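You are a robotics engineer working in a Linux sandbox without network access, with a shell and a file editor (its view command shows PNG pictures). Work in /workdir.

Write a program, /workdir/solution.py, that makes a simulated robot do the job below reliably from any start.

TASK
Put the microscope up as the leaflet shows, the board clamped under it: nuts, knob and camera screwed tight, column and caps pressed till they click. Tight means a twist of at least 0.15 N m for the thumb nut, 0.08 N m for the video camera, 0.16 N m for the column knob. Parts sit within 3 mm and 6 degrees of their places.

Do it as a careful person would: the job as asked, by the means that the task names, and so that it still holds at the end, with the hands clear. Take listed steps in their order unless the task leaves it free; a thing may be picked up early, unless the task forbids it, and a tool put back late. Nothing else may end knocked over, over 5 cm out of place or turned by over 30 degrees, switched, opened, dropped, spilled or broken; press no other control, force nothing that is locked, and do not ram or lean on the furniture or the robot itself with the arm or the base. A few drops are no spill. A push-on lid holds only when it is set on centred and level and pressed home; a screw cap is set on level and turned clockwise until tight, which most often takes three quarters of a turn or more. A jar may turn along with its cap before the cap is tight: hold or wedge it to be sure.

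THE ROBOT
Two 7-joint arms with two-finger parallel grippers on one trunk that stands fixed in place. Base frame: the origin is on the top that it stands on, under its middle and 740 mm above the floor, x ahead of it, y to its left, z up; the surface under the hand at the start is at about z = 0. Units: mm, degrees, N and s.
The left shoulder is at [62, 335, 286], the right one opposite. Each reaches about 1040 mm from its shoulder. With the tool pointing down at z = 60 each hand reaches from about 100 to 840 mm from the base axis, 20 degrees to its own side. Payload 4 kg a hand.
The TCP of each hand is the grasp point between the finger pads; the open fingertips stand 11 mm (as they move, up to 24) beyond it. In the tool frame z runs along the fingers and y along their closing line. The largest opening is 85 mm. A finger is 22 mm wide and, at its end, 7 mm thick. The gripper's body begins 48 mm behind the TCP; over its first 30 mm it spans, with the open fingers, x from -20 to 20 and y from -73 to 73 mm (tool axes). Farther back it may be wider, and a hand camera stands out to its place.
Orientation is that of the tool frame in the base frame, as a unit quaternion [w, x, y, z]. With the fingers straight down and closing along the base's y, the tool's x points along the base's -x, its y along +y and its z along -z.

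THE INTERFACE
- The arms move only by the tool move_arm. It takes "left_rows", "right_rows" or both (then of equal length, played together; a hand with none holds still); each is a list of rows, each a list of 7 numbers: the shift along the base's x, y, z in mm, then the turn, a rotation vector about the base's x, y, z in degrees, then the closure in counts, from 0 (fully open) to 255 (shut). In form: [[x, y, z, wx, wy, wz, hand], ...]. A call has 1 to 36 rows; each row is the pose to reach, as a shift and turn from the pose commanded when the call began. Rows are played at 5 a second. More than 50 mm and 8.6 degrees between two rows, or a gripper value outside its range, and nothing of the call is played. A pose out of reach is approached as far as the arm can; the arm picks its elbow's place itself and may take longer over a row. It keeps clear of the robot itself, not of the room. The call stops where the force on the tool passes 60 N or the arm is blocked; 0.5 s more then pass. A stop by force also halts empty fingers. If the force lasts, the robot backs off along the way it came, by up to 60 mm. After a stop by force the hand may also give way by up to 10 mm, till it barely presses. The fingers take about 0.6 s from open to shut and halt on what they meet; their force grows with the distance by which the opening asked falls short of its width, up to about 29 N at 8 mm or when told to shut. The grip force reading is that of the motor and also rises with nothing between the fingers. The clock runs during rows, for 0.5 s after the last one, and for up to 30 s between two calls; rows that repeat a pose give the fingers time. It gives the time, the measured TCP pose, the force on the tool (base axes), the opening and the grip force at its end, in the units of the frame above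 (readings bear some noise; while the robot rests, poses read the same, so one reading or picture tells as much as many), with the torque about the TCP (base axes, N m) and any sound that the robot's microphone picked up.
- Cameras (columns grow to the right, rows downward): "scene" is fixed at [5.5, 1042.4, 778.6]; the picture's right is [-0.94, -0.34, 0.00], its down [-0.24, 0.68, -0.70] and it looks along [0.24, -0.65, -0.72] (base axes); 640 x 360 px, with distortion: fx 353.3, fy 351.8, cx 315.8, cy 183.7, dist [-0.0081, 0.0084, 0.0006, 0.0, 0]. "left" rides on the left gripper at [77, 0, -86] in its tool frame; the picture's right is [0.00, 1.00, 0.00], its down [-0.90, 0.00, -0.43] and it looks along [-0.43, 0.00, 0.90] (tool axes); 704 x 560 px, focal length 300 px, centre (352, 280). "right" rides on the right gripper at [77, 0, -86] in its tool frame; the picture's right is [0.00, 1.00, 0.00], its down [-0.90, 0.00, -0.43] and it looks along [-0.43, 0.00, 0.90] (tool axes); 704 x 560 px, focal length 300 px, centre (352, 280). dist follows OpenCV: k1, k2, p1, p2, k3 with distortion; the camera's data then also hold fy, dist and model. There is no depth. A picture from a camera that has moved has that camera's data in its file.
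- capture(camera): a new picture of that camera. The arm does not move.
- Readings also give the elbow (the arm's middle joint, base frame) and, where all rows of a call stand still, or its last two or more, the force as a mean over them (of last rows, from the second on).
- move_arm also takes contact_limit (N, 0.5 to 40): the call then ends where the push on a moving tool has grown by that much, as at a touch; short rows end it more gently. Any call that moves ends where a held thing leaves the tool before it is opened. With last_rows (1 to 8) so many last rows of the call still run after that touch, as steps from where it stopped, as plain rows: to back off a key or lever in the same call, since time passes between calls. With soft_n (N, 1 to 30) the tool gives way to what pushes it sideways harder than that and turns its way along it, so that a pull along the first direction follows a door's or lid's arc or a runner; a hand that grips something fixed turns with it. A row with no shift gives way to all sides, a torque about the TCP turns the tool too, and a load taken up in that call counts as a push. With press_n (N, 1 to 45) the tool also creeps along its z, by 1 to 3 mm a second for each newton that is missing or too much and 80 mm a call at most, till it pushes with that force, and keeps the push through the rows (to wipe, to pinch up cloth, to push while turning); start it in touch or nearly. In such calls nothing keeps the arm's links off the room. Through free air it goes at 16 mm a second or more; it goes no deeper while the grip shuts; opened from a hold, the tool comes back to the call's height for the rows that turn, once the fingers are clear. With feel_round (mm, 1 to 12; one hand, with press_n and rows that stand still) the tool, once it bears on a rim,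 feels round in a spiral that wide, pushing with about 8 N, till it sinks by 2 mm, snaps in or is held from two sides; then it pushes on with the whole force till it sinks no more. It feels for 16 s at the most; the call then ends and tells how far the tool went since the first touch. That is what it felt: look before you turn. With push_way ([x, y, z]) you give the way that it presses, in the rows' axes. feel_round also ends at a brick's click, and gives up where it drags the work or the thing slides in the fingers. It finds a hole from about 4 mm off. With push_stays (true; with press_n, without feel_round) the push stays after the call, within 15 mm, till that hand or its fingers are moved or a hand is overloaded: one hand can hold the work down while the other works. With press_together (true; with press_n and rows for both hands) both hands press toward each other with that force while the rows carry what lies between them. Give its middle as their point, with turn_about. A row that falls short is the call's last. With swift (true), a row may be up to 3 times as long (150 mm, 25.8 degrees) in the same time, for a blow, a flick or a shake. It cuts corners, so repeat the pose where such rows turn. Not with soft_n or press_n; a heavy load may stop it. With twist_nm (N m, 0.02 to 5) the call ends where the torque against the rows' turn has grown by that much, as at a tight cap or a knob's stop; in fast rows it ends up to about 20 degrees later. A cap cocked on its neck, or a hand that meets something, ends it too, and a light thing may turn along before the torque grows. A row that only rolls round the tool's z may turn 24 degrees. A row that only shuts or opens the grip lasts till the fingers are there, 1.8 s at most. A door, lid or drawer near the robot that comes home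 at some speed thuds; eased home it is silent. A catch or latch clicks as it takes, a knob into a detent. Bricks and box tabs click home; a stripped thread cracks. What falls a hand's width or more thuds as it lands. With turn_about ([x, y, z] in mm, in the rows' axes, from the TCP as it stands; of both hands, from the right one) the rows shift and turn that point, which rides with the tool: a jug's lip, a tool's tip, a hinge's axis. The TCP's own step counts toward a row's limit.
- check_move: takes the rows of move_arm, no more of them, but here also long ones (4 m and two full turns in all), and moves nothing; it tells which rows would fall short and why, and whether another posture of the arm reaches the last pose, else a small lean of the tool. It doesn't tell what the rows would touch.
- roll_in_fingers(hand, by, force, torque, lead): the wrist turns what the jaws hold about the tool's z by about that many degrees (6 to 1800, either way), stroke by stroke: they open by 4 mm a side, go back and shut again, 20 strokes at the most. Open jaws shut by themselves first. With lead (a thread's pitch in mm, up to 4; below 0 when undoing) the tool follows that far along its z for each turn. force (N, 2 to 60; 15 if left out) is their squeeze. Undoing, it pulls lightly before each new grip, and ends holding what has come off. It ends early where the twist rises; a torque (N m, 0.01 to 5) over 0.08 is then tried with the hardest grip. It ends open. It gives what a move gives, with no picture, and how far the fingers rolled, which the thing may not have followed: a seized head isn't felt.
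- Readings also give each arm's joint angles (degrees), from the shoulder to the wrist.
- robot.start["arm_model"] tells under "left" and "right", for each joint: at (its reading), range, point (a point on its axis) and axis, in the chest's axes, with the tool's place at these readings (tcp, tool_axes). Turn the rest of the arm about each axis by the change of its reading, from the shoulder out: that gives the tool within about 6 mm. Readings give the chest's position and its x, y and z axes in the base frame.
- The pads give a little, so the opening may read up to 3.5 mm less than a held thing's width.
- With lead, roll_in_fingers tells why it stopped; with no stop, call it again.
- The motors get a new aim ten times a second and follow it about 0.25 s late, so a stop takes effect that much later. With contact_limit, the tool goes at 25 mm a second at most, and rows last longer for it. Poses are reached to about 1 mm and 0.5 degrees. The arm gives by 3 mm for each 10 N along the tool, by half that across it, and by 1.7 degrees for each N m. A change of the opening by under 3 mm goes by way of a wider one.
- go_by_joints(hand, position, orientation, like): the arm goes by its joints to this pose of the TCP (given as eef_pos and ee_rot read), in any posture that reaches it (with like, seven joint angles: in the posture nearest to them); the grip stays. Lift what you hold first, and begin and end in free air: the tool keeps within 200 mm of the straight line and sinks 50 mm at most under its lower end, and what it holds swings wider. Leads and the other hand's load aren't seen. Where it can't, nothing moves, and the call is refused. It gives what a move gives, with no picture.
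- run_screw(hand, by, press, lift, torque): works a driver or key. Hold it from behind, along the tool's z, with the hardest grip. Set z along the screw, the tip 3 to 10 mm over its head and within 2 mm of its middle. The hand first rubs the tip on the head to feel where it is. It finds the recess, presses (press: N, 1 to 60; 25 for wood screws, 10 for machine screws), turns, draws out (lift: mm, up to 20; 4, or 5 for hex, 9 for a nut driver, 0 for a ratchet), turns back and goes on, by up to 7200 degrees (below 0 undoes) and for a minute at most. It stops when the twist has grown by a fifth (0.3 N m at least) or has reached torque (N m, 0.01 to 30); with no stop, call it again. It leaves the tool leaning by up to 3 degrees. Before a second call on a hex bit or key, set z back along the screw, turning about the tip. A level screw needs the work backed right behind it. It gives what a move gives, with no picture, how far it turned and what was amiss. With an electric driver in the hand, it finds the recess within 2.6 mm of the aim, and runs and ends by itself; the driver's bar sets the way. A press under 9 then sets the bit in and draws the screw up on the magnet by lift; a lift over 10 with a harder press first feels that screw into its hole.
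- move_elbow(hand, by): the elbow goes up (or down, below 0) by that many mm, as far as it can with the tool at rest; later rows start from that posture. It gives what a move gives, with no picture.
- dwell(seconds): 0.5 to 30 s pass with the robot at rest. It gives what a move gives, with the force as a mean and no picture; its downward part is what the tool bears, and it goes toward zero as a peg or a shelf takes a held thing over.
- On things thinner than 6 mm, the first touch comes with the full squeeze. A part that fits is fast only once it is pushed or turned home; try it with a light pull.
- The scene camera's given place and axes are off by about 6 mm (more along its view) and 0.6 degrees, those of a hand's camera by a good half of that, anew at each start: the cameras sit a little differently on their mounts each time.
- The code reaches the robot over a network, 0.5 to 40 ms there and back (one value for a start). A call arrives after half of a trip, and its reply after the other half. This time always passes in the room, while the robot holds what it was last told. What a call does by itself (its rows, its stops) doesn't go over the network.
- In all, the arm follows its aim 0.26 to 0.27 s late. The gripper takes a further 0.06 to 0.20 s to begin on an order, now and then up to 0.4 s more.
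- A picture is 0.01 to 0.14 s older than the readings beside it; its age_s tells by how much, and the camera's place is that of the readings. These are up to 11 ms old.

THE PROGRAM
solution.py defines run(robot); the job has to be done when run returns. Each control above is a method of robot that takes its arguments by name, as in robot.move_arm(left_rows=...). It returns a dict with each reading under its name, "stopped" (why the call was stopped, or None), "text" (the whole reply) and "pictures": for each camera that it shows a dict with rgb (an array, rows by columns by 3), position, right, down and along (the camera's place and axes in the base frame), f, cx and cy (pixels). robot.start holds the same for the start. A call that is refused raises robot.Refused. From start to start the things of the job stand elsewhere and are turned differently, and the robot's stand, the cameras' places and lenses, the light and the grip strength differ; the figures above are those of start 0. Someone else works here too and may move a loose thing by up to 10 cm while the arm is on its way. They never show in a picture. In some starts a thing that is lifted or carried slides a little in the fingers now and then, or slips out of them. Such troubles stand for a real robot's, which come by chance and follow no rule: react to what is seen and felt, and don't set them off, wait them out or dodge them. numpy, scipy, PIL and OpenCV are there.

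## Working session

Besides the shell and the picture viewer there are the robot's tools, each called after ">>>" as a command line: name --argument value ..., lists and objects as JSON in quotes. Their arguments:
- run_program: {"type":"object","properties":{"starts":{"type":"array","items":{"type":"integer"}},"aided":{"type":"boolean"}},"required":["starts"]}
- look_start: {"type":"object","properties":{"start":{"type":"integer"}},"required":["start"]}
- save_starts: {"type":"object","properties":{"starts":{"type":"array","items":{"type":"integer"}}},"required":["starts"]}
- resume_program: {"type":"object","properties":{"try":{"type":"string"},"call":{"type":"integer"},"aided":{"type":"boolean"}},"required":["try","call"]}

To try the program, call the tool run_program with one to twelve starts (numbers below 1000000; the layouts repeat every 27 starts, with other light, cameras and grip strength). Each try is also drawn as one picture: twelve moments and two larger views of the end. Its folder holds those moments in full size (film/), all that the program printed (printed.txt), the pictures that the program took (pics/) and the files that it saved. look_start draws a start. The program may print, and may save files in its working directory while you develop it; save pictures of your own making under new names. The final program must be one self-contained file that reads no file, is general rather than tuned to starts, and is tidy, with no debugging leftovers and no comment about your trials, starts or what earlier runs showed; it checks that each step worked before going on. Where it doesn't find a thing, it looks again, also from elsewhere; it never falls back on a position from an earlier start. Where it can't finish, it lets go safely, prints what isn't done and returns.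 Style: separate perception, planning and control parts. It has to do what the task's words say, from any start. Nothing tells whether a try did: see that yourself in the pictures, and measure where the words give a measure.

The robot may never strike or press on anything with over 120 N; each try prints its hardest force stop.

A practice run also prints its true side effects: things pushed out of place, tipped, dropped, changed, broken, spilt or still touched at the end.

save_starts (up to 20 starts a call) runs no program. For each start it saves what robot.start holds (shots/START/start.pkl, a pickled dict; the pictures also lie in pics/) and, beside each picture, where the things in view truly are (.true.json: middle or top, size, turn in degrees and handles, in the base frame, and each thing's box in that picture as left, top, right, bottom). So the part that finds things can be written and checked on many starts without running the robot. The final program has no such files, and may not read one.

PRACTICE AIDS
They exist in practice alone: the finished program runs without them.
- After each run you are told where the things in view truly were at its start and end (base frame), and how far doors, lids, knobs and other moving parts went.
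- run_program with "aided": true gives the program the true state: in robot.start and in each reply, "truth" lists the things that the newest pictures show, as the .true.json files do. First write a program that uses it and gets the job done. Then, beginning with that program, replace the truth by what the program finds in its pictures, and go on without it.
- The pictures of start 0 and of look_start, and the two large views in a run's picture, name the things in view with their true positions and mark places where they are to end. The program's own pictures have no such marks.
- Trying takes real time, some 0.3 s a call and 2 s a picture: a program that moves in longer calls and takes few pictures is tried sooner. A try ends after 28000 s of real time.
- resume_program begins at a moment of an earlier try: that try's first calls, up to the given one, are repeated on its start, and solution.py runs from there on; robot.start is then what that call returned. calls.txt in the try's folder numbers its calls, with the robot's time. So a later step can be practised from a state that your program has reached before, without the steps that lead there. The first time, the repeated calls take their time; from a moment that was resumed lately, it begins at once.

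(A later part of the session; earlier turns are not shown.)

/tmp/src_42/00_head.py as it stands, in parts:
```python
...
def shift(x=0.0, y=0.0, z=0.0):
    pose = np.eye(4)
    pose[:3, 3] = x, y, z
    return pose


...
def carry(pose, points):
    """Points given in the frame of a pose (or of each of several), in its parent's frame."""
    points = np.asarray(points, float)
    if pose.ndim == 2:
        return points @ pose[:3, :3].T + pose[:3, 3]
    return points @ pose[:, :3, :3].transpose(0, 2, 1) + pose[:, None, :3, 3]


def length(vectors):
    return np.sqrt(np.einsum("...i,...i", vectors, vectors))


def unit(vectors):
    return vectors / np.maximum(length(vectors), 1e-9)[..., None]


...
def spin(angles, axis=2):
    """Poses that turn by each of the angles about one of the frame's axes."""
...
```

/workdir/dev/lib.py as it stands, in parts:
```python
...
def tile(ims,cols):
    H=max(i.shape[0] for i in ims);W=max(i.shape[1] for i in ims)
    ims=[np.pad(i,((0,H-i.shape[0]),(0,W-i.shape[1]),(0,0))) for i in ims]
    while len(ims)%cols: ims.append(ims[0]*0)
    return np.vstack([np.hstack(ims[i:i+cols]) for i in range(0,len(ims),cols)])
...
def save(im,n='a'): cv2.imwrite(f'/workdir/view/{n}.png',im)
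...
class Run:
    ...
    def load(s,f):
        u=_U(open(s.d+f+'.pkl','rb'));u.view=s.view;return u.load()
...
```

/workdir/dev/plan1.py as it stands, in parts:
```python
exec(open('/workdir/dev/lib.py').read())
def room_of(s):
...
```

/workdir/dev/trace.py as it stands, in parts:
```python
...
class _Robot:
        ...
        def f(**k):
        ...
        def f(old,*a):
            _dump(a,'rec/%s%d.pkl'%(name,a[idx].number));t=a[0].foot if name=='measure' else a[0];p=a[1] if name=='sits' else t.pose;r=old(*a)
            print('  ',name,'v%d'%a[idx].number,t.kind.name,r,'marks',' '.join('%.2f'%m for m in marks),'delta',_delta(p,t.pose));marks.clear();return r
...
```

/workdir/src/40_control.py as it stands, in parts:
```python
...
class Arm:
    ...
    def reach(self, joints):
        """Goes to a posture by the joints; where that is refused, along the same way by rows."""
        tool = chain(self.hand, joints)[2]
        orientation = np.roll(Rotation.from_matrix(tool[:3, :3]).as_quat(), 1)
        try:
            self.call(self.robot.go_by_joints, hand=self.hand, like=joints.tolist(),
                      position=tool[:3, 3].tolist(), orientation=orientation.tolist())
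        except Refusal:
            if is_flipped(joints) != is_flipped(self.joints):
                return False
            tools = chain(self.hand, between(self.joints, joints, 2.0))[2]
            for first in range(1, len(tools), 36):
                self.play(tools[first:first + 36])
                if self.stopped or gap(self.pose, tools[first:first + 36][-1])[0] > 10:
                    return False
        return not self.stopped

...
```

>>> run_program --starts '[2025,2029,2033,2035,2041,2042,2045,2047,2050,2051]'

```text
start 2025: the program ran to its end; ended at 3104 s after 1642 calls; force stops 0; side effects: none; picture: runs/042_start2025/film.png
truly, at the start (base frame, mm): microscope foot middle [308.0, 325.0, 20.0], turned -88.0 degrees; stage plate middle [462.0, 434.0, 6.0], turned -79.0 degrees; logic board middle [310.0, 616.0, 15.0], turned -103.0 degrees; board clamp middle [106.0, 454.0, 5.0], turned 111.0 degrees; column spacer middle [365.0, 513.0, 12.0], turned -51.0 degrees; board clamp middle [243.0, 482.0, 5.0], turned -58.0 degrees; column spacer middle [152.0, 667.0, 12.0], turned 135.0 degrees; ring light middle [285.0, 141.0, 12.0], turned 22.0 degrees; lens arm middle [154.0, -110.0, 15.0], turned -70.0 degrees; zoom lens middle [178.0, 191.0, 38.0], turned -157.0 degrees; screen bracket middle [406.0, 66.0, 10.0], turned -96.0 degrees; small screen middle [472.0, -19.0, 55.0], turned -90.0 degrees; side lamp middle [246.0, 0.0, 8.0], turned 6.0 degrees; side lamp middle [548.0, 32.0, 8.0], turned 25.0 degrees; thumb nut middle [236.0, 783.0, 7.0], turned -12.0 degrees; dimmer cap middle [153.0, 279.0, 8.0], turned 154.0 degrees
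truly, at the end (base frame, mm): microscope foot middle [309.0, 324.0, 20.0], turned -88.0 degrees; stage plate middle [294.0, 324.0, 20.0], turned 92.0 degrees; logic board middle [294.0, 324.0, 25.0], turned -88.0 degrees; board clamp middle [295.0, 285.0, 27.0], turned -88.0 degrees; column spacer middle [364.0, 325.0, 134.0], turned -88.0 degrees; column spacer middle [364.0, 326.0, 56.0], turned 92.0 degrees; ring light middle [321.0, 324.0, 79.0], turned -88.0 degrees; lens arm middle [324.0, 324.0, 106.0], turned -88.0 degrees; zoom lens middle [293.0, 323.0, 111.0], turned -84.0 degrees; screen bracket middle [365.0, 276.0, 155.0], turned -88.0 degrees; small screen middle [366.0, 236.0, 195.0], turned -88.0 degrees; side lamp middle [296.0, 254.0, 51.0], turned -88.0 degrees; side lamp middle [292.0, 392.0, 51.0], turned 92.0 degrees; thumb nut middle [295.0, 281.0, 38.0], turned -84.0 degrees; dimmer cap middle [254.0, 250.0, 22.0], turned -125.0 degrees; thumb nut middle [293.0, 365.0, 38.0], turned 90.0 degrees
stage plate: done
logic board: done
right board clamp: done
left board clamp: done
right thumb nut: done
left thumb nut: done
right dimmer cap: done
left dimmer cap: done
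column: done
lower spacer: done
ring light: done
lens arm: done
upper spacer: done
screen bracket: the fingers didn't get hold of the part
screen bracket: the part lies differently than it was seen
screen bracket: done
column knob: the part doesn't go into its place
column knob: the part lies differently than it was seen
column knob: the part doesn't go into its place
column knob: the fingers didn't get hold of the part
column knob: the part doesn't go into its place
column knob: done
zoom lens: done
video camera: done
right side lamp: the fingers didn't get hold of the part
right side lamp: the part can't be put in its place as it is held
right side lamp: done
left side lamp: the part lies differently than it was seen
left side lamp: the part doesn't come free
left side lamp: the part can't be put in its place as it is held
left side lamp: the part lies differently than it was seen
left side lamp: the part lies differently than it was seen
left side lamp: done
screen: done
The microscope is put up.

start 2029: the program ran to its end; ended at 2308 s after 1278 calls; force stops 0; side effects: none; picture: runs/042_start2029/film.png
truly, at the start (base frame, mm): microscope foot middle [391.0, 355.0, 20.0], turned 95.0 degrees; stage plate middle [202.0, 271.0, 6.0], turned 127.0 degrees; logic board middle [213.0, 590.0, 15.0], turned -112.0 degrees; board clamp middle [240.0, 393.0, 5.0], turned 113.0 degrees; column spacer middle [353.0, 554.0, 12.0], turned 41.0 degrees; board clamp middle [579.0, 575.0, 5.0], turned 108.0 degrees; column spacer middle [150.0, 380.0, 12.0], turned 123.0 degrees; ring light middle [259.0, 131.0, 12.0], turned 90.0 degrees; lens arm middle [381.0, 175.0, 15.0], turned 157.0 degrees; zoom lens middle [554.0, 50.0, 38.0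], turned -14.0 degrees; screen bracket middle [464.0, -115.0, 10.0], turned 177.0 degrees; small screen middle [477.0, -10.0, 55.0], turned -90.0 degrees; side lamp middle [39.0, 108.0, 8.0], turned -109.0 degrees; side lamp middle [435.0, 63.0, 10.0], turned 33.0 degrees; thumb nut middle [337.0, 682.0, 7.0], turned -41.0 degrees; dimmer cap middle [78.0, 649.0, 8.0], turned 33.0 degrees
truly, at the end (base frame, mm): microscope foot middle [390.0, 356.0, 20.0], turned 95.0 degrees; stage plate middle [405.0, 357.0, 20.0], turned 95.0 degrees; logic board middle [406.0, 357.0, 25.0], turned 95.0 degrees; board clamp middle [402.0, 395.0, 27.0], turned 95.0 degrees; column spacer middle [336.0, 351.0, 134.0], turned 95.0 degrees; ring light middle [378.0, 355.0, 79.0], turned 95.0 degrees; lens arm middle [375.0, 355.0, 106.0], turned 95.0 degrees; zoom lens middle [405.0, 358.0, 111.0], turned 19.0 degrees; screen bracket middle [331.0, 400.0, 155.0], turned 95.0 degrees; small screen middle [328.0, 440.0, 195.0], turned 95.0 degrees; side lamp middle [411.0, 288.0, 51.0], turned -85.0 degrees; side lamp middle [400.0, 426.0, 51.0], turned 95.0 degrees; thumb nut middle [402.0, 399.0, 38.0], turned -117.0 degrees; dimmer cap middle [453.0, 289.0, 22.0], turned -81.0 degrees; dimmer cap middle [441.0, 432.0, 22.0], turned 73.0 degrees; video camera middle [406.0, 358.0, 165.0], turned 47.0 degrees
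stage plate: done
logic board: done
right board clamp: done
left board clamp: done
right thumb nut: the fingers didn't get hold of the part
right thumb nut: done
left thumb nut: the part lies differently than it was seen
left thumb nut: done
right dimmer cap: done
left dimmer cap: done
column: done
lower spacer: done
ring light: done
lens arm: done
upper spacer: done
screen bracket: the screen bracket slipped out of the fingers
screen bracket: done
column knob: done
zoom lens: done
video camera: done
right side lamp: done
left side lamp: the fingers didn't get hold of the part
left side lamp: done
screen: done
The microscope is put up.

start 2033: the program ran to its end; ended at 2037 s after 1114 calls; force stops 0; side effects: none; picture: runs/042_start2033/film.png
truly, at the start (base frame, mm): microscope foot middle [221.0, -46.0, 20.0], turned 73.0 degrees; stage plate middle [255.0, 199.0, 6.0], turned 8.0 degrees; logic board middle [236.0, 341.0, 15.0], turned -59.0 degrees; board clamp middle [60.0, 251.0, 5.0], turned 104.0 degrees; column spacer middle [533.0, 332.0, 12.0], turned 133.0 degrees; board clamp middle [468.0, 366.0, 5.0], turned 44.0 degrees; column spacer middle [428.0, 12.0, 12.0], turned 178.0 degrees; ring light middle [283.0, -215.0, 12.0], turned -90.0 degrees; lens arm middle [287.0, -290.0, 15.0], turned -97.0 degrees; zoom lens middle [237.0, -433.0, 38.0], turned 93.0 degrees; screen bracket middle [635.0, -346.0, 10.0], turned -90.0 degrees; small screen middle [475.0, -276.0, 55.0], turned -89.0 degrees; side lamp middle [175.0, -305.0, 9.0], turned 122.0 degrees; side lamp middle [382.0, -178.0, 8.0], turned 174.0 degrees; thumb nut middle [367.0, 3.0, 7.0], turned -176.0 degrees; dimmer cap middle [82.0, 9.0, 8.0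], turned -106.0 degrees
truly, at the end (base frame, mm): microscope foot middle [221.0, -46.0, 20.0], turned 73.0 degrees; stage plate middle [236.0, -51.0, 20.0], turned 73.0 degrees; logic board middle [236.0, -51.0, 25.0], turned 73.0 degrees; board clamp middle [224.0, -88.0, 27.0], turned -107.0 degrees; column spacer middle [169.0, -29.0, 134.0], turned 73.0 degrees; board clamp middle [247.0, -14.0, 27.0], turned 73.0 degrees; column spacer middle [169.0, -29.0, 56.0], turned -107.0 degrees; ring light middle [210.0, -42.0, 79.0], turned 73.0 degrees; lens arm middle [207.0, -41.0, 106.0], turned 73.0 degrees; zoom lens middle [236.0, -51.0, 111.0], turned 87.0 degrees; screen bracket middle [184.0, 17.0, 155.0], turned 73.0 degrees; small screen middle [196.0, 56.0, 195.0], turned 73.0 degrees; side lamp middle [215.0, -116.0, 51.0], turned -107.0 degrees; side lamp middle [256.0, 16.0, 51.0], turned 73.0 degrees; thumb nut middle [248.0, -10.0, 38.0], turned 143.0 degrees; dimmer cap middle [254.0, -132.0, 22.0], turned -167.0 degrees
stage plate: done
logic board: done
right board clamp: done
left board clamp: the part lies differently than it was seen
left board clamp: done
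right thumb nut: done
left thumb nut: done
right dimmer cap: done
left dimmer cap: done
column: done
lower spacer: done
ring light: done
lens arm: done
upper spacer: done
screen bracket: done
column knob: done
zoom lens: done
video camera: done
right side lamp: done
left side lamp: done
screen: done
The microscope is put up.

start 2035: the program ran to its end; ended at 2270 s after 1243 calls; force stops 0; side effects: none; picture: runs/042_start2035/film.png
truly, at the start (base frame, mm): microscope foot middle [286.0, -91.0, 20.0], turned -100.0 degrees; stage plate middle [266.0, 408.0, 6.0], turned 58.0 degrees; logic board middle [272.0, 238.0, 15.0], turned -75.0 degrees; board clamp middle [132.0, 32.0, 5.0], turned 104.0 degrees; column spacer middle [472.0, 182.0, 12.0], turned -82.0 degrees; board clamp middle [456.0, -23.0, 5.0], turned 27.0 degrees; column spacer middle [397.0, 394.0, 12.0], turned -31.0 degrees; ring light middle [251.0, -269.0, 12.0], turned -98.0 degrees; lens arm middle [299.0, -392.0, 15.0], turned -162.0 degrees; zoom lens middle [170.0, -372.0, 38.0], turned 44.0 degrees; screen bracket middle [126.0, -93.0, 10.0], turned 80.0 degrees; small screen middle [477.0, -410.0, 55.0], turned -90.0 degrees; side lamp middle [444.0, -95.0, 8.0], turned 68.0 degrees; side lamp middle [411.0, -354.0, 8.0], turned -142.0 degrees; thumb nut middle [121.0, 179.0, 7.0], turned 1.0 degrees; dimmer cap middle [280.0, 96.0, 8.0], turned -21.0 degrees
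truly, at the end (base frame, mm): microscope foot middle [286.0, -91.0, 20.0], turned -100.0 degrees; stage plate middle [271.0, -88.0, 20.0], turned -101.0 degrees; logic board middle [271.0, -87.0, 25.0], turned -101.0 degrees; board clamp middle [278.0, -50.0, 27.0], turned 81.0 degrees; column spacer middle [340.0, -101.0, 134.0], turned -100.0 degrees; board clamp middle [264.0, -125.0, 27.0], turned -101.0 degrees; column spacer middle [340.0, -100.0, 56.0], turned 80.0 degrees; ring light middle [298.0, -93.0, 80.0], turned -100.0 degrees; lens arm middle [301.0, -94.0, 106.0], turned -100.0 degrees; zoom lens middle [271.0, -88.0, 111.0], turned -11.0 degrees; screen bracket middle [331.0, -149.0, 155.0], turned -100.0 degrees; small screen middle [324.0, -188.0, 195.0], turned -100.0 degrees; side lamp middle [259.0, -156.0, 51.0], turned -100.0 degrees; side lamp middle [283.0, -20.0, 51.0], turned 80.0 degrees; thumb nut middle [263.0, -130.0, 38.0], turned -17.0 degrees; dimmer cap middle [242.0, -10.0, 22.0], turned -25.0 degrees
stage plate: the fingers didn't get hold of the part
stage plate: the part lies differently than it was seen
stage plate: done
logic board: done
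right board clamp: done
left board clamp: done
right thumb nut: done
left thumb nut: done
right dimmer cap: done
left dimmer cap: done
column: done
lower spacer: done
ring light: done
lens arm: done
upper spacer: done
screen bracket: done
column knob: done
zoom lens: done
video camera: done
right side lamp: done
left side lamp: done
screen: done
The microscope is put up.

start 2041: the program ran to its end; ended at 2368 s after 1246 calls; force stops 0; side effects: none; picture: runs/042_start2041/film.png
truly, at the start (base frame, mm): microscope foot middle [250.0, -191.0, 20.0], turned -176.0 degrees; stage plate middle [131.0, 54.0, 6.0], turned -136.0 degrees; logic board middle [310.0, 159.0, 15.0], turned -109.0 degrees; board clamp middle [275.0, 71.0, 5.0], turned 164.0 degrees; column spacer middle [503.0, 159.0, 12.0], turned 4.0 degrees; board clamp middle [544.0, 246.0, 5.0], turned -57.0 degrees; column spacer middle [313.0, 237.0, 12.0], turned -27.0 degrees; ring light middle [251.0, -556.0, 12.0], turned -84.0 degrees; lens arm middle [329.0, -437.0, 15.0], turned 163.0 degrees; zoom lens middle [514.0, -394.0, 38.0], turned 157.0 degrees; screen bracket middle [95.0, -168.0, 10.0], turned -94.0 degrees; small screen middle [427.0, -460.0, 55.0], turned -90.0 degrees; side lamp middle [229.0, -358.0, 9.0], turned 171.0 degrees; side lamp middle [406.0, -187.0, 8.0], turned 26.0 degrees; thumb nut middle [189.0, -44.0, 7.0], turned 146.0 degrees; dimmer cap middle [391.0, -41.0, 8.0], turned 80.0 degrees
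truly, at the end (base frame, mm): microscope foot middle [250.0, -190.0, 20.0], turned -176.0 degrees; stage plate middle [249.0, -175.0, 20.0], turned -175.0 degrees; logic board middle [249.0, -175.0, 25.0], turned -175.0 degrees; board clamp middle [288.0, -171.0, 27.0], turned 5.0 degrees; column spacer middle [254.0, -245.0, 134.0], turned -176.0 degrees; board clamp middle [211.0, -179.0, 27.0], turned -175.0 degrees; column spacer middle [255.0, -245.0, 56.0], turned 4.0 degrees; ring light middle [251.0, -202.0, 79.0], turned -176.0 degrees; lens arm middle [251.0, -205.0, 106.0], turned -176.0 degrees; zoom lens middle [249.0, -174.0, 111.0], turned -106.0 degrees; screen bracket middle [205.0, -249.0, 155.0], turned -176.0 degrees; small screen middle [165.0, -251.0, 195.0], turned -175.0 degrees; side lamp middle [318.0, -170.0, 51.0], turned 4.0 degrees; side lamp middle [180.0, -180.0, 51.0], turned -176.0 degrees; thumb nut middle [207.0, -178.0, 38.0], turned 132.0 degrees; dimmer cap middle [174.0, -139.0, 22.0], turned 60.0 degrees
stage plate: done
logic board: done
right board clamp: done
left board clamp: done
right thumb nut: done
left thumb nut: done
right dimmer cap: done
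left dimmer cap: done
column: done
lower spacer: done
ring light: the ring light slipped out of the fingers
ring light: done
lens arm: done
upper spacer: done
screen bracket: done
column knob: done
zoom lens: done
video camera: done
right side lamp: done
left side lamp: done
screen: done
The microscope is put up.

start 2042: the program ran to its end; ended at 2271 s after 1263 calls; force stops 0; side effects: none; picture: runs/042_start2042/film.png
truly, at the start (base frame, mm): microscope foot middle [364.0, -135.0, 20.0], turned -179.0 degrees; stage plate middle [380.0, 34.0, 6.0], turned 106.0 degrees; logic board middle [297.0, 190.0, 15.0], turned -58.0 degrees; board clamp middle [216.0, -277.0, 5.0], turned 101.0 degrees; column spacer middle [479.0, 252.0, 12.0], turned -67.0 degrees; board clamp middle [359.0, -261.0, 5.0], turned -74.0 degrees; column spacer middle [203.0, -128.0, 12.0], turned -43.0 degrees; ring light middle [287.0, -379.0, 12.0], turned 77.0 degrees; lens arm middle [307.0, -476.0, 15.0], turned -93.0 degrees; zoom lens middle [297.0, -289.0, 38.0], turned -32.0 degrees; screen bracket middle [285.0, -566.0, 10.0], turned -171.0 degrees; small screen middle [467.0, -518.0, 55.0], turned -91.0 degrees; side lamp middle [511.0, -439.0, 10.0], turned 104.0 degrees; side lamp middle [149.0, -400.0, 8.0], turned -94.0 degrees; thumb nut middle [531.0, 144.0, 7.0], turned 60.0 degrees; dimmer cap middle [281.0, 82.0, 8.0], turned 56.0 degrees
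truly, at the end (base frame, mm): microscope foot middle [364.0, -138.0, 20.0], turned 179.0 degrees; stage plate middle [364.0, -123.0, 20.0], turned 179.0 degrees; logic board middle [364.0, -123.0, 25.0], turned 179.0 degrees; board clamp middle [325.0, -122.0, 27.0], turned 178.0 degrees; column spacer middle [363.0, -193.0, 56.0], turned 179.0 degrees; board clamp middle [403.0, -124.0, 27.0], turned -1.0 degrees; column spacer middle [363.0, -193.0, 134.0], turned -1.0 degrees; ring light middle [364.0, -150.0, 80.0], turned 179.0 degrees; lens arm middle [363.0, -154.0, 106.0], turned 179.0 degrees; zoom lens middle [364.0, -123.0, 111.0], turned 87.0 degrees; screen bracket middle [314.0, -192.0, 155.0], turned 179.0 degrees; small screen middle [273.0, -191.0, 195.0], turned 179.0 degrees; side lamp middle [295.0, -122.0, 51.0], turned 179.0 degrees; side lamp middle [433.0, -125.0, 51.0], turned -1.0 degrees; thumb nut middle [322.0, -122.0, 38.0], turned 0.0 degrees; dimmer cap middle [437.0, -82.0, 22.0], turned 4.0 degrees
stage plate: done
logic board: done
right board clamp: done
left board clamp: done
right thumb nut: done
left thumb nut: done
right dimmer cap: done
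left dimmer cap: done
column: done
lower spacer: done
ring light: done
lens arm: done
upper spacer: done
screen bracket: done
column knob: done
zoom lens: done
video camera: done
right side lamp: done
left side lamp: done
screen: done
The microscope is put up.

start 2045: the program ran to its end; ended at 2343 s after 1286 calls; force stops 0; side effects: none; picture: runs/042_start2045/film.png
truly, at the start (base frame, mm): microscope foot middle [226.0, 230.0, 20.0], turned 105.0 degrees; stage plate middle [146.0, 422.0, 6.0], turned 86.0 degrees; logic board middle [174.0, 569.0, 15.0], turned -78.0 degrees; board clamp middle [303.0, 660.0, 5.0], turned -55.0 degrees; column spacer middle [395.0, 645.0, 12.0], turned -23.0 degrees; board clamp middle [383.0, 348.0, 5.0], turned -155.0 degrees; column spacer middle [278.0, 558.0, 12.0], turned 60.0 degrees; ring light middle [173.0, 21.0, 12.0], turned -61.0 degrees; lens arm middle [161.0, -110.0, 15.0], turned 81.0 degrees; zoom lens middle [320.0, -154.0, 38.0], turned 26.0 degrees; screen bracket middle [387.0, 50.0, 10.0], turned -93.0 degrees; small screen middle [468.0, -82.0, 55.0], turned -85.0 degrees; side lamp middle [597.0, -72.0, 9.0], turned -122.0 degrees; side lamp middle [449.0, 258.0, 8.0], turned -166.0 degrees; thumb nut middle [305.0, 415.0, 7.0], turned -70.0 degrees; dimmer cap middle [238.0, 432.0, 8.0], turned -160.0 degrees
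truly, at the end (base frame, mm): microscope foot middle [226.0, 230.0, 20.0], turned 105.0 degrees; stage plate middle [240.0, 234.0, 20.0], turned -74.0 degrees; logic board middle [240.0, 234.0, 25.0], turned 106.0 degrees; board clamp middle [250.0, 198.0, 27.0], turned -74.0 degrees; column spacer middle [173.0, 216.0, 134.0], turned -75.0 degrees; ring light middle [214.0, 227.0, 79.0], turned 105.0 degrees; lens arm middle [211.0, 226.0, 106.0], turned 105.0 degrees; zoom lens middle [241.0, 235.0, 111.0], turned -150.0 degrees; screen bracket middle [160.0, 263.0, 155.0], turned 105.0 degrees; small screen middle [150.0, 302.0, 195.0], turned 105.0 degrees; side lamp middle [259.0, 168.0, 51.0], turned -75.0 degrees; side lamp middle [222.0, 301.0, 51.0], turned 105.0 degrees; thumb nut middle [229.0, 275.0, 38.0], turned 14.0 degrees; dimmer cap middle [300.0, 176.0, 22.0], turned -95.0 degrees; thumb nut middle [252.0, 194.0, 38.0], turned 116.0 degrees; dimmer cap middle [262.0, 315.0, 22.0], turned -133.0 degrees
stage plate: done
logic board: done
right board clamp: done
left board clamp: done
right thumb nut: done
left thumb nut: done
right dimmer cap: done
left dimmer cap: done
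column: done
lower spacer: done
ring light: done
lens arm: done
upper spacer: done
screen bracket: done
column knob: the part doesn't go into its place
column knob: the part lies differently than it was seen
column knob: done
zoom lens: done
video camera: done
right side lamp: done
left side lamp: done
screen: done
The microscope is put up.

start 2047: the program ran to its end; ended at 1082 s after 380 calls; force stops 0; side effects: none; picture: runs/042_start2047/film.png
truly, at the start (base frame, mm): microscope foot middle [358.0, -146.0, 20.0], turned -88.0 degrees; stage plate middle [117.0, -24.0, 6.0], turned 91.0 degrees; logic board middle [193.0, 129.0, 15.0], turned -72.0 degrees; board clamp middle [246.0, -154.0, 5.0], turned -113.0 degrees; column spacer middle [519.0, 168.0, 12.0], turned 90.0 degrees; board clamp middle [313.0, 6.0, 5.0], turned -104.0 degrees; column spacer middle [278.0, 169.0, 12.0], turned 42.0 degrees; ring light middle [288.0, -362.0, 12.0], turned -25.0 degrees; lens arm middle [187.0, -552.0, 15.0], turned -101.0 degrees; zoom lens middle [314.0, -580.0, 38.0], turned 138.0 degrees; screen bracket middle [186.0, -218.0, 10.0], turned 75.0 degrees; small screen middle [477.0, -510.0, 55.0], turned -90.0 degrees; side lamp middle [492.0, -93.0, 8.0], turned 14.0 degrees; side lamp middle [663.0, -477.0, 9.0], turned -84.0 degrees; thumb nut middle [235.0, 226.0, 7.0], turned 18.0 degrees; dimmer cap middle [534.0, 97.0, 8.0], turned 141.0 degrees
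truly, at the end (base frame, mm): microscope foot middle [358.0, -146.0, 20.0], turned -88.0 degrees; stage plate middle [343.0, -147.0, 20.0], turned 91.0 degrees; logic board middle [276.0, -31.0, 3.0], turned 7.0 degrees; board clamp middle [246.0, -154.0, 5.0], turned -113.0 degrees; column spacer middle [519.0, 168.0, 12.0], turned 90.0 degrees; board clamp middle [313.0, 6.0, 5.0], turned -104.0 degrees; column spacer middle [278.0, 169.0, 12.0], turned 42.0 degrees; ring light middle [288.0, -362.0, 12.0], turned -25.0 degrees; lens arm middle [187.0, -552.0, 15.0], turned -101.0 degrees; zoom lens middle [314.0, -580.0, 38.0], turned 138.0 degrees; screen bracket middle [186.0, -218.0, 10.0], turned 75.0 degrees; small screen middle [477.0, -510.0, 55.0], turned -90.0 degrees; side lamp middle [492.0, -93.0, 8.0], turned 14.0 degrees; side lamp middle [663.0, -477.0, 9.0], turned -84.0 degrees; thumb nut middle [235.0, 226.0, 7.0], turned 18.0 degrees; dimmer cap middle [534.0, 97.0, 8.0], turned 141.0 degrees
stage plate: done
logic board: the logic board slipped out of the fingers
logic board: no hand can bring the part to its place
logic board: no hand can bring the part to its place
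logic board: no hand can bring the part to its place
logic board: no hand can bring the part to its place
logic board: no hand can bring the part to its place
logic board: no hand can bring the part to its place
logic board: no hand can bring the part to its place
logic board: no hand can bring the part to its place
logic board: no hand can bring the part to its place
logic board: no hand can bring the part to its place
logic board: no hand can bring the part to its place
logic board: no hand can bring the part to its place
logic board: no hand can bring the part to its place
Giving up: the logic board couldn't be fitted.
Not done: logic board, right board clamp, left board clamp, right thumb nut, left thumb nut, right dimmer cap, left dimmer cap, column, lower spacer, ring light, lens arm, upper spacer, screen bracket, column knob, zoom lens, video camera, right side lamp, left side lamp, screen.

start 2050: the program ran to its end; ended at 2327 s after 1258 calls; force stops 0; side effects: none; picture: runs/042_start2050/film.png
truly, at the start (base frame, mm): microscope foot middle [220.0, -41.0, 20.0], turned 6.0 degrees; stage plate middle [140.0, 100.0, 6.0], turned 0.0 degrees; logic board middle [253.0, 159.0, 15.0], turned -111.0 degrees; board clamp middle [357.0, -190.0, 5.0], turned 34.0 degrees; column spacer middle [276.0, 269.0, 12.0], turned -57.0 degrees; column spacer middle [431.0, 304.0, 12.0], turned -102.0 degrees; ring light middle [269.0, -210.0, 12.0], turned 14.0 degrees; lens arm middle [235.0, -496.0, 15.0], turned 164.0 degrees; zoom lens middle [189.0, -340.0, 38.0], turned -163.0 degrees; screen bracket middle [403.0, -65.0, 10.0], turned -141.0 degrees; small screen middle [477.0, -410.0, 55.0], turned -90.0 degrees; side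 lamp middle [348.0, -383.0, 8.0], turned -15.0 degrees; side lamp middle [611.0, -361.0, 9.0], turned -119.0 degrees; thumb nut middle [486.0, 271.0, 7.0], turned 135.0 degrees; dimmer cap middle [162.0, 349.0, 8.0], turned 46.0 degrees; thumb nut middle [333.0, 217.0, 7.0], turned -126.0 degrees
truly, at the end (base frame, mm): microscope foot middle [218.0, -39.0, 20.0], turned 7.0 degrees; stage plate middle [220.0, -53.0, 20.0], turned 7.0 degrees; logic board middle [220.0, -53.0, 25.0], turned 7.0 degrees; board clamp middle [259.0, -49.0, 27.0], turned 7.0 degrees; column spacer middle [211.0, 16.0, 56.0], turned -172.0 degrees; board clamp middle [183.0, -58.0, 27.0], turned -174.0 degrees; column spacer middle [211.0, 16.0, 134.0], turned -172.0 degrees; ring light middle [217.0, -26.0, 80.0], turned 8.0 degrees; lens arm middle [217.0, -23.0, 106.0], turned 8.0 degrees; zoom lens middle [221.0, -54.0, 111.0], turned -127.0 degrees; screen bracket middle [260.0, 22.0, 155.0], turned 8.0 degrees; small screen middle [300.0, 27.0, 195.0], turned 8.0 degrees; side lamp middle [289.0, -45.0, 51.0], turned 7.0 degrees; side lamp middle [152.0, -62.0, 51.0], turned -173.0 degrees; thumb nut middle [262.0, -48.0, 38.0], turned 56.0 degrees; dimmer cap middle [297.0, -86.0, 22.0], turned 25.0 degrees
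stage plate: done
logic board: done
right board clamp: done
left board clamp: done
right thumb nut: done
left thumb nut: done
right dimmer cap: done
left dimmer cap: done
column: done
lower spacer: done
ring light: done
lens arm: done
upper spacer: done
screen bracket: done
column knob: the part doesn't go into its place
column knob: the part lies differently than it was seen
column knob: done
zoom lens: done
video camera: done
right side lamp: done
left side lamp: done
screen: done
The microscope is put up.

start 2051: the program ran to its end; ended at 2761 s after 1480 calls; force stops 0; side effects: none; picture: runs/042_start2051/film.png
truly, at the start (base frame, mm): microscope foot middle [173.0, 128.0, 20.0], turned 164.0 degrees; stage plate middle [175.0, 306.0, 6.0], turned 94.0 degrees; board clamp middle [388.0, 107.0, 5.0], turned 3.0 degrees; column spacer middle [413.0, 439.0, 12.0], turned -113.0 degrees; board clamp middle [492.0, 468.0, 5.0], turned -98.0 degrees; column spacer middle [206.0, 409.0, 12.0], turned 56.0 degrees; ring light middle [592.0, -172.0, 12.0], turned 114.0 degrees; lens arm middle [181.0, -207.0, 15.0], turned -169.0 degrees; zoom lens middle [291.0, -298.0, 38.0], turned 130.0 degrees; screen bracket middle [318.0, -11.0, 10.0], turned -4.0 degrees; small screen middle [452.0, -179.0, 55.0], turned -90.0 degrees; side lamp middle [265.0, -107.0, 8.0], turned 9.0 degrees; side lamp middle [285.0, -204.0, 8.0], turned -18.0 degrees; thumb nut middle [321.0, 209.0, 7.0], turned -24.0 degrees; dimmer cap middle [356.0, 160.0, 8.0], turned 65.0 degrees; thumb nut middle [383.0, 560.0, 7.0], turned 161.0 degrees
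truly, at the end (base frame, mm): microscope foot middle [174.0, 127.0, 20.0], turned 162.0 degrees; stage plate middle [179.0, 142.0, 20.0], turned 162.0 degrees; logic board middle [179.0, 143.0, 25.0], turned 162.0 degrees; board clamp middle [142.0, 154.0, 27.0], turned 162.0 degrees; ring light middle [171.0, 115.0, 80.0], turned 162.0 degrees; lens arm middle [169.0, 113.0, 106.0], turned 162.0 degrees; zoom lens middle [179.0, 142.0, 111.0], turned -132.0 degrees; screen bracket middle [111.0, 90.0, 155.0], turned 162.0 degrees; small screen middle [72.0, 103.0, 195.0], turned 163.0 degrees; side lamp middle [113.0, 162.0, 51.0], turned 162.0 degrees; side lamp middle [244.0, 121.0, 51.0], turned -18.0 degrees; thumb nut middle [139.0, 154.0, 38.0], turned -44.0 degrees; dimmer cap middle [260.0, 160.0, 22.0], turned 70.0 degrees; dimmer cap middle [123.0, 203.0, 22.0], turned -100.0 degrees; video camera middle [179.0, 143.0, 165.0], turned 69.0 degrees; column knob middle [157.0, 75.0, 179.0], turned 128.0 degrees
stage plate: done
logic board: the part doesn't go into its place
logic board: the fingers didn't get hold of the part
logic board: the fingers didn't get hold of the part
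logic board: the part isn't to be felt where it was thought to be
logic board: the fingers didn't get hold of the part
logic board: done
right board clamp: done
left board clamp: done
right thumb nut: done
left thumb nut: done
right dimmer cap: done
left dimmer cap: done
column: the column slipped out of the fingers
column: done
lower spacer: done
ring light: done
lens arm: done
upper spacer: done
screen bracket: done
column knob: done
zoom lens: done
video camera: done
right side lamp: done
left side lamp: done
screen: done
The microscope is put up.
```

```bash
cd /workdir; ls runs/042_start2025/film; python - <<'E'
exec(open('dev/lib.py').read())
F={2025:(309,324,-88),2029:(390,356,95),2033:(221,-46,73),2035:(286,-91,-100),2041:(250,-190,-176),2042:(364,-138,179),2045:(226,230,105),2050:(218,-39,7),2051:(174,127,162)}
def pics(s):
    return sorted(glob.glob(f'runs/042_start{s}/pics/*.json'),key=lambda f:int(os.path.basename(f).split('_')[0]))
def cut(f,P,mm,size,label):
    j=json.load(open(f));im=cv2.imread(f[:-4]+'png');Q=P-np.array(j['position']);z=Q@j['along'];u=352+300*(Q@j['right'])/z;v=280+300*(Q@j['down'])/z
    k=size/2/(mm*300/z);c=cv2.warpAffine(im,np.array([[k,0,size/2-k*u],[0,k,size/2-k*v]]),(size,size),flags=cv2.INTER_CUBIC);c=(255*(c/255.)**.7).astype(np.uint8);cv2.putText(c,label,(2,14),0,.5,(0,255,255),1);return c
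def vis(f,P):
    j=json.load(open(f));Q=P-np.array(j['position']);z=Q@j['along']
    return z>60 and 60<352+300*(Q@j['right'])/z<644 and 40<280+300*(Q@j['down'])/z<330,Q
ims=[]
for s,(x,y,a) in F.items():
    P=carry(shift(x,y)@spin(a),np.array([0,20,110.]));c=[(abs(unit(Q)[2])+abs(length(Q)-300)/700+ (len(pics(s))-i)*.01,f) for i,f in enumerate(pics(s)) if i>len(pics(s))-16 for ok,Q in [vis(f,P)] if ok]
    ims.append(cut(min(c)[1],P,150,380,str(s)))
P=np.array([276,-31,3.]);c=[f for f in pics(2047)[-8:] if vis(f,P)[0]]
ims+=[cut(f,P,60,380,'2047') for f in c[-3:]]
save(tile(ims,4))
E
```

```text
00_0s.png
01_53s.png
02_163s.png
03_257s.png
04_500s.png
05_764s.png
06_1046s.png
07_1294s.png
08_1776s.png
09_2183s.png
10_2828s.png
11_3104s.png
```

View /workdir/view/a.png

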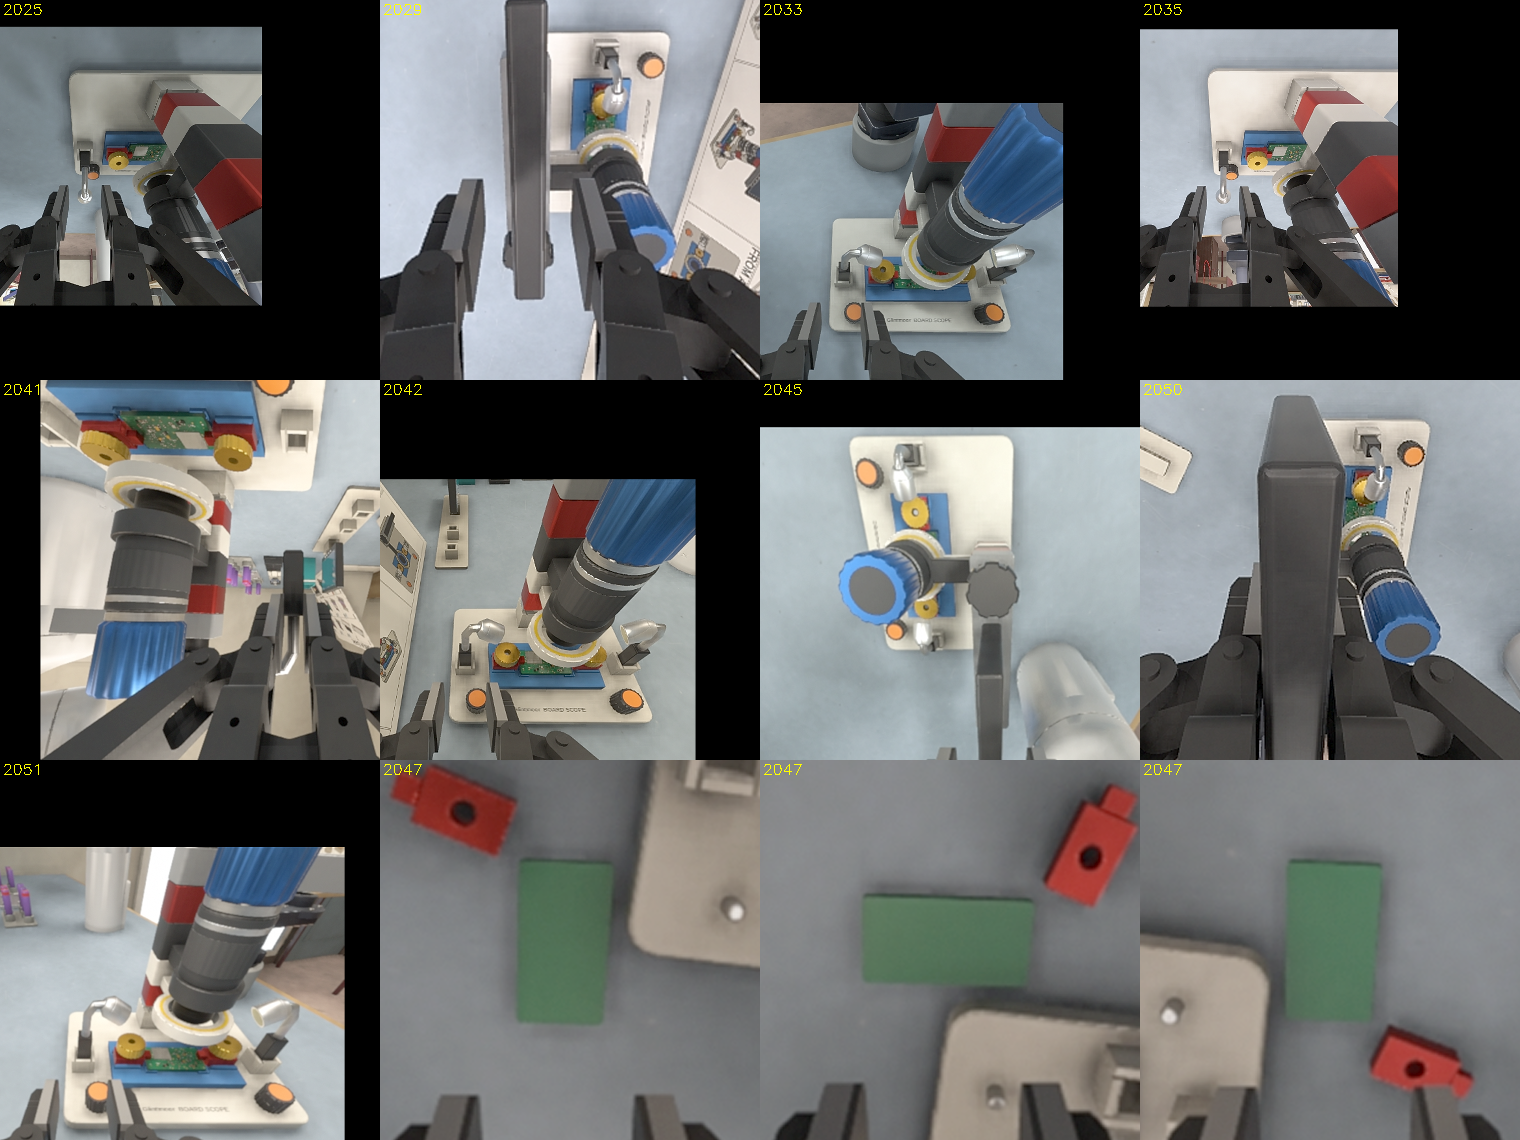

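```bash
cd /workdir; cat > /tmp/c.py <<'E'
exec(open('dev/clean.py').read())
F={2025:(309,324,-88),2029:(390,356,95),2033:(221,-46,73),2035:(286,-91,-100),2041:(250,-190,-176),2042:(364,-138,179),2045:(226,230,105),2050:(218,-39,7),2051:(174,127,162)}
def pics(s):
    return sorted(glob.glob(f'runs/042_start{s}/pics/*.json'),key=lambda f:int(os.path.basename(f).split('_')[0]))
def cut(f,P,mm,size,label):
    j=json.load(open(f));im=cv2.imread(f[:-4]+'png');Q=P-np.array(j['position']);z=Q@j['along'];u=352+300*(Q@j['right'])/z;v=280+300*(Q@j['down'])/z
    k=size/2/(mm*300/z);c=cv2.warpAffine(im,np.array([[k,0,size/2-k*u],[0,k,size/2-k*v]]),(size,size),flags=cv2.INTER_CUBIC);c=(255*(c/255.)**.7).astype(np.uint8);cv2.putText(c,label,(2,14),0,.5,(0,255,255),1);return c
def vis(f,P):
    j=json.load(open(f));Q=P-np.array(j['position']);z=Q@j['along']
    return z>60 and 60<352+300*(Q@j['right'])/z<644 and 40<280+300*(Q@j['down'])/z<330,Q
E
python - <<'E'
exec(open('/tmp/c.py').read())
ims=[]
for s in (2045,2050,2025):
    x,y,a=F[s];P=carry(shift(x,y)@spin(a),np.array([0,55,200.]))
    c=[f for f in pics(s)[60:] for ok,Q in [vis(f,P)] if ok and length(Q)<260 and length(Q[:2])<110 and Q[2]<-60]
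    print(s,[os.path.basename(f)[:-5] for f in c])
    ims+=[cut(f,P,45,195,str(s)+' '+os.path.basename(f)[:-9]) for f in c[:24]]
save(tile(ims,8))
E
```

```text
2045 ['647_right', '704_left', '736_right', '750_right', '764_right', '766_right', '846_right', '860_right', '863_right', '1330_left', '1352_left']
2050 ['683_left', '699_left', '714_left', '727_left', '747_right', '749_right', '827_right', '843_right', '847_right', '1010_left']
2025 ['697_left', '713_left', '727_left', '806_left', '808_left', '824_left', '840_left', '884_left', '886_left', '900_left', '913_left', '960_left', '962_left', '964_left', '966_left', '968_left', '982_left', '984_left', '994_left', '996_left', '1032_left', '1074_left', '1077_left', '1251_right']
```

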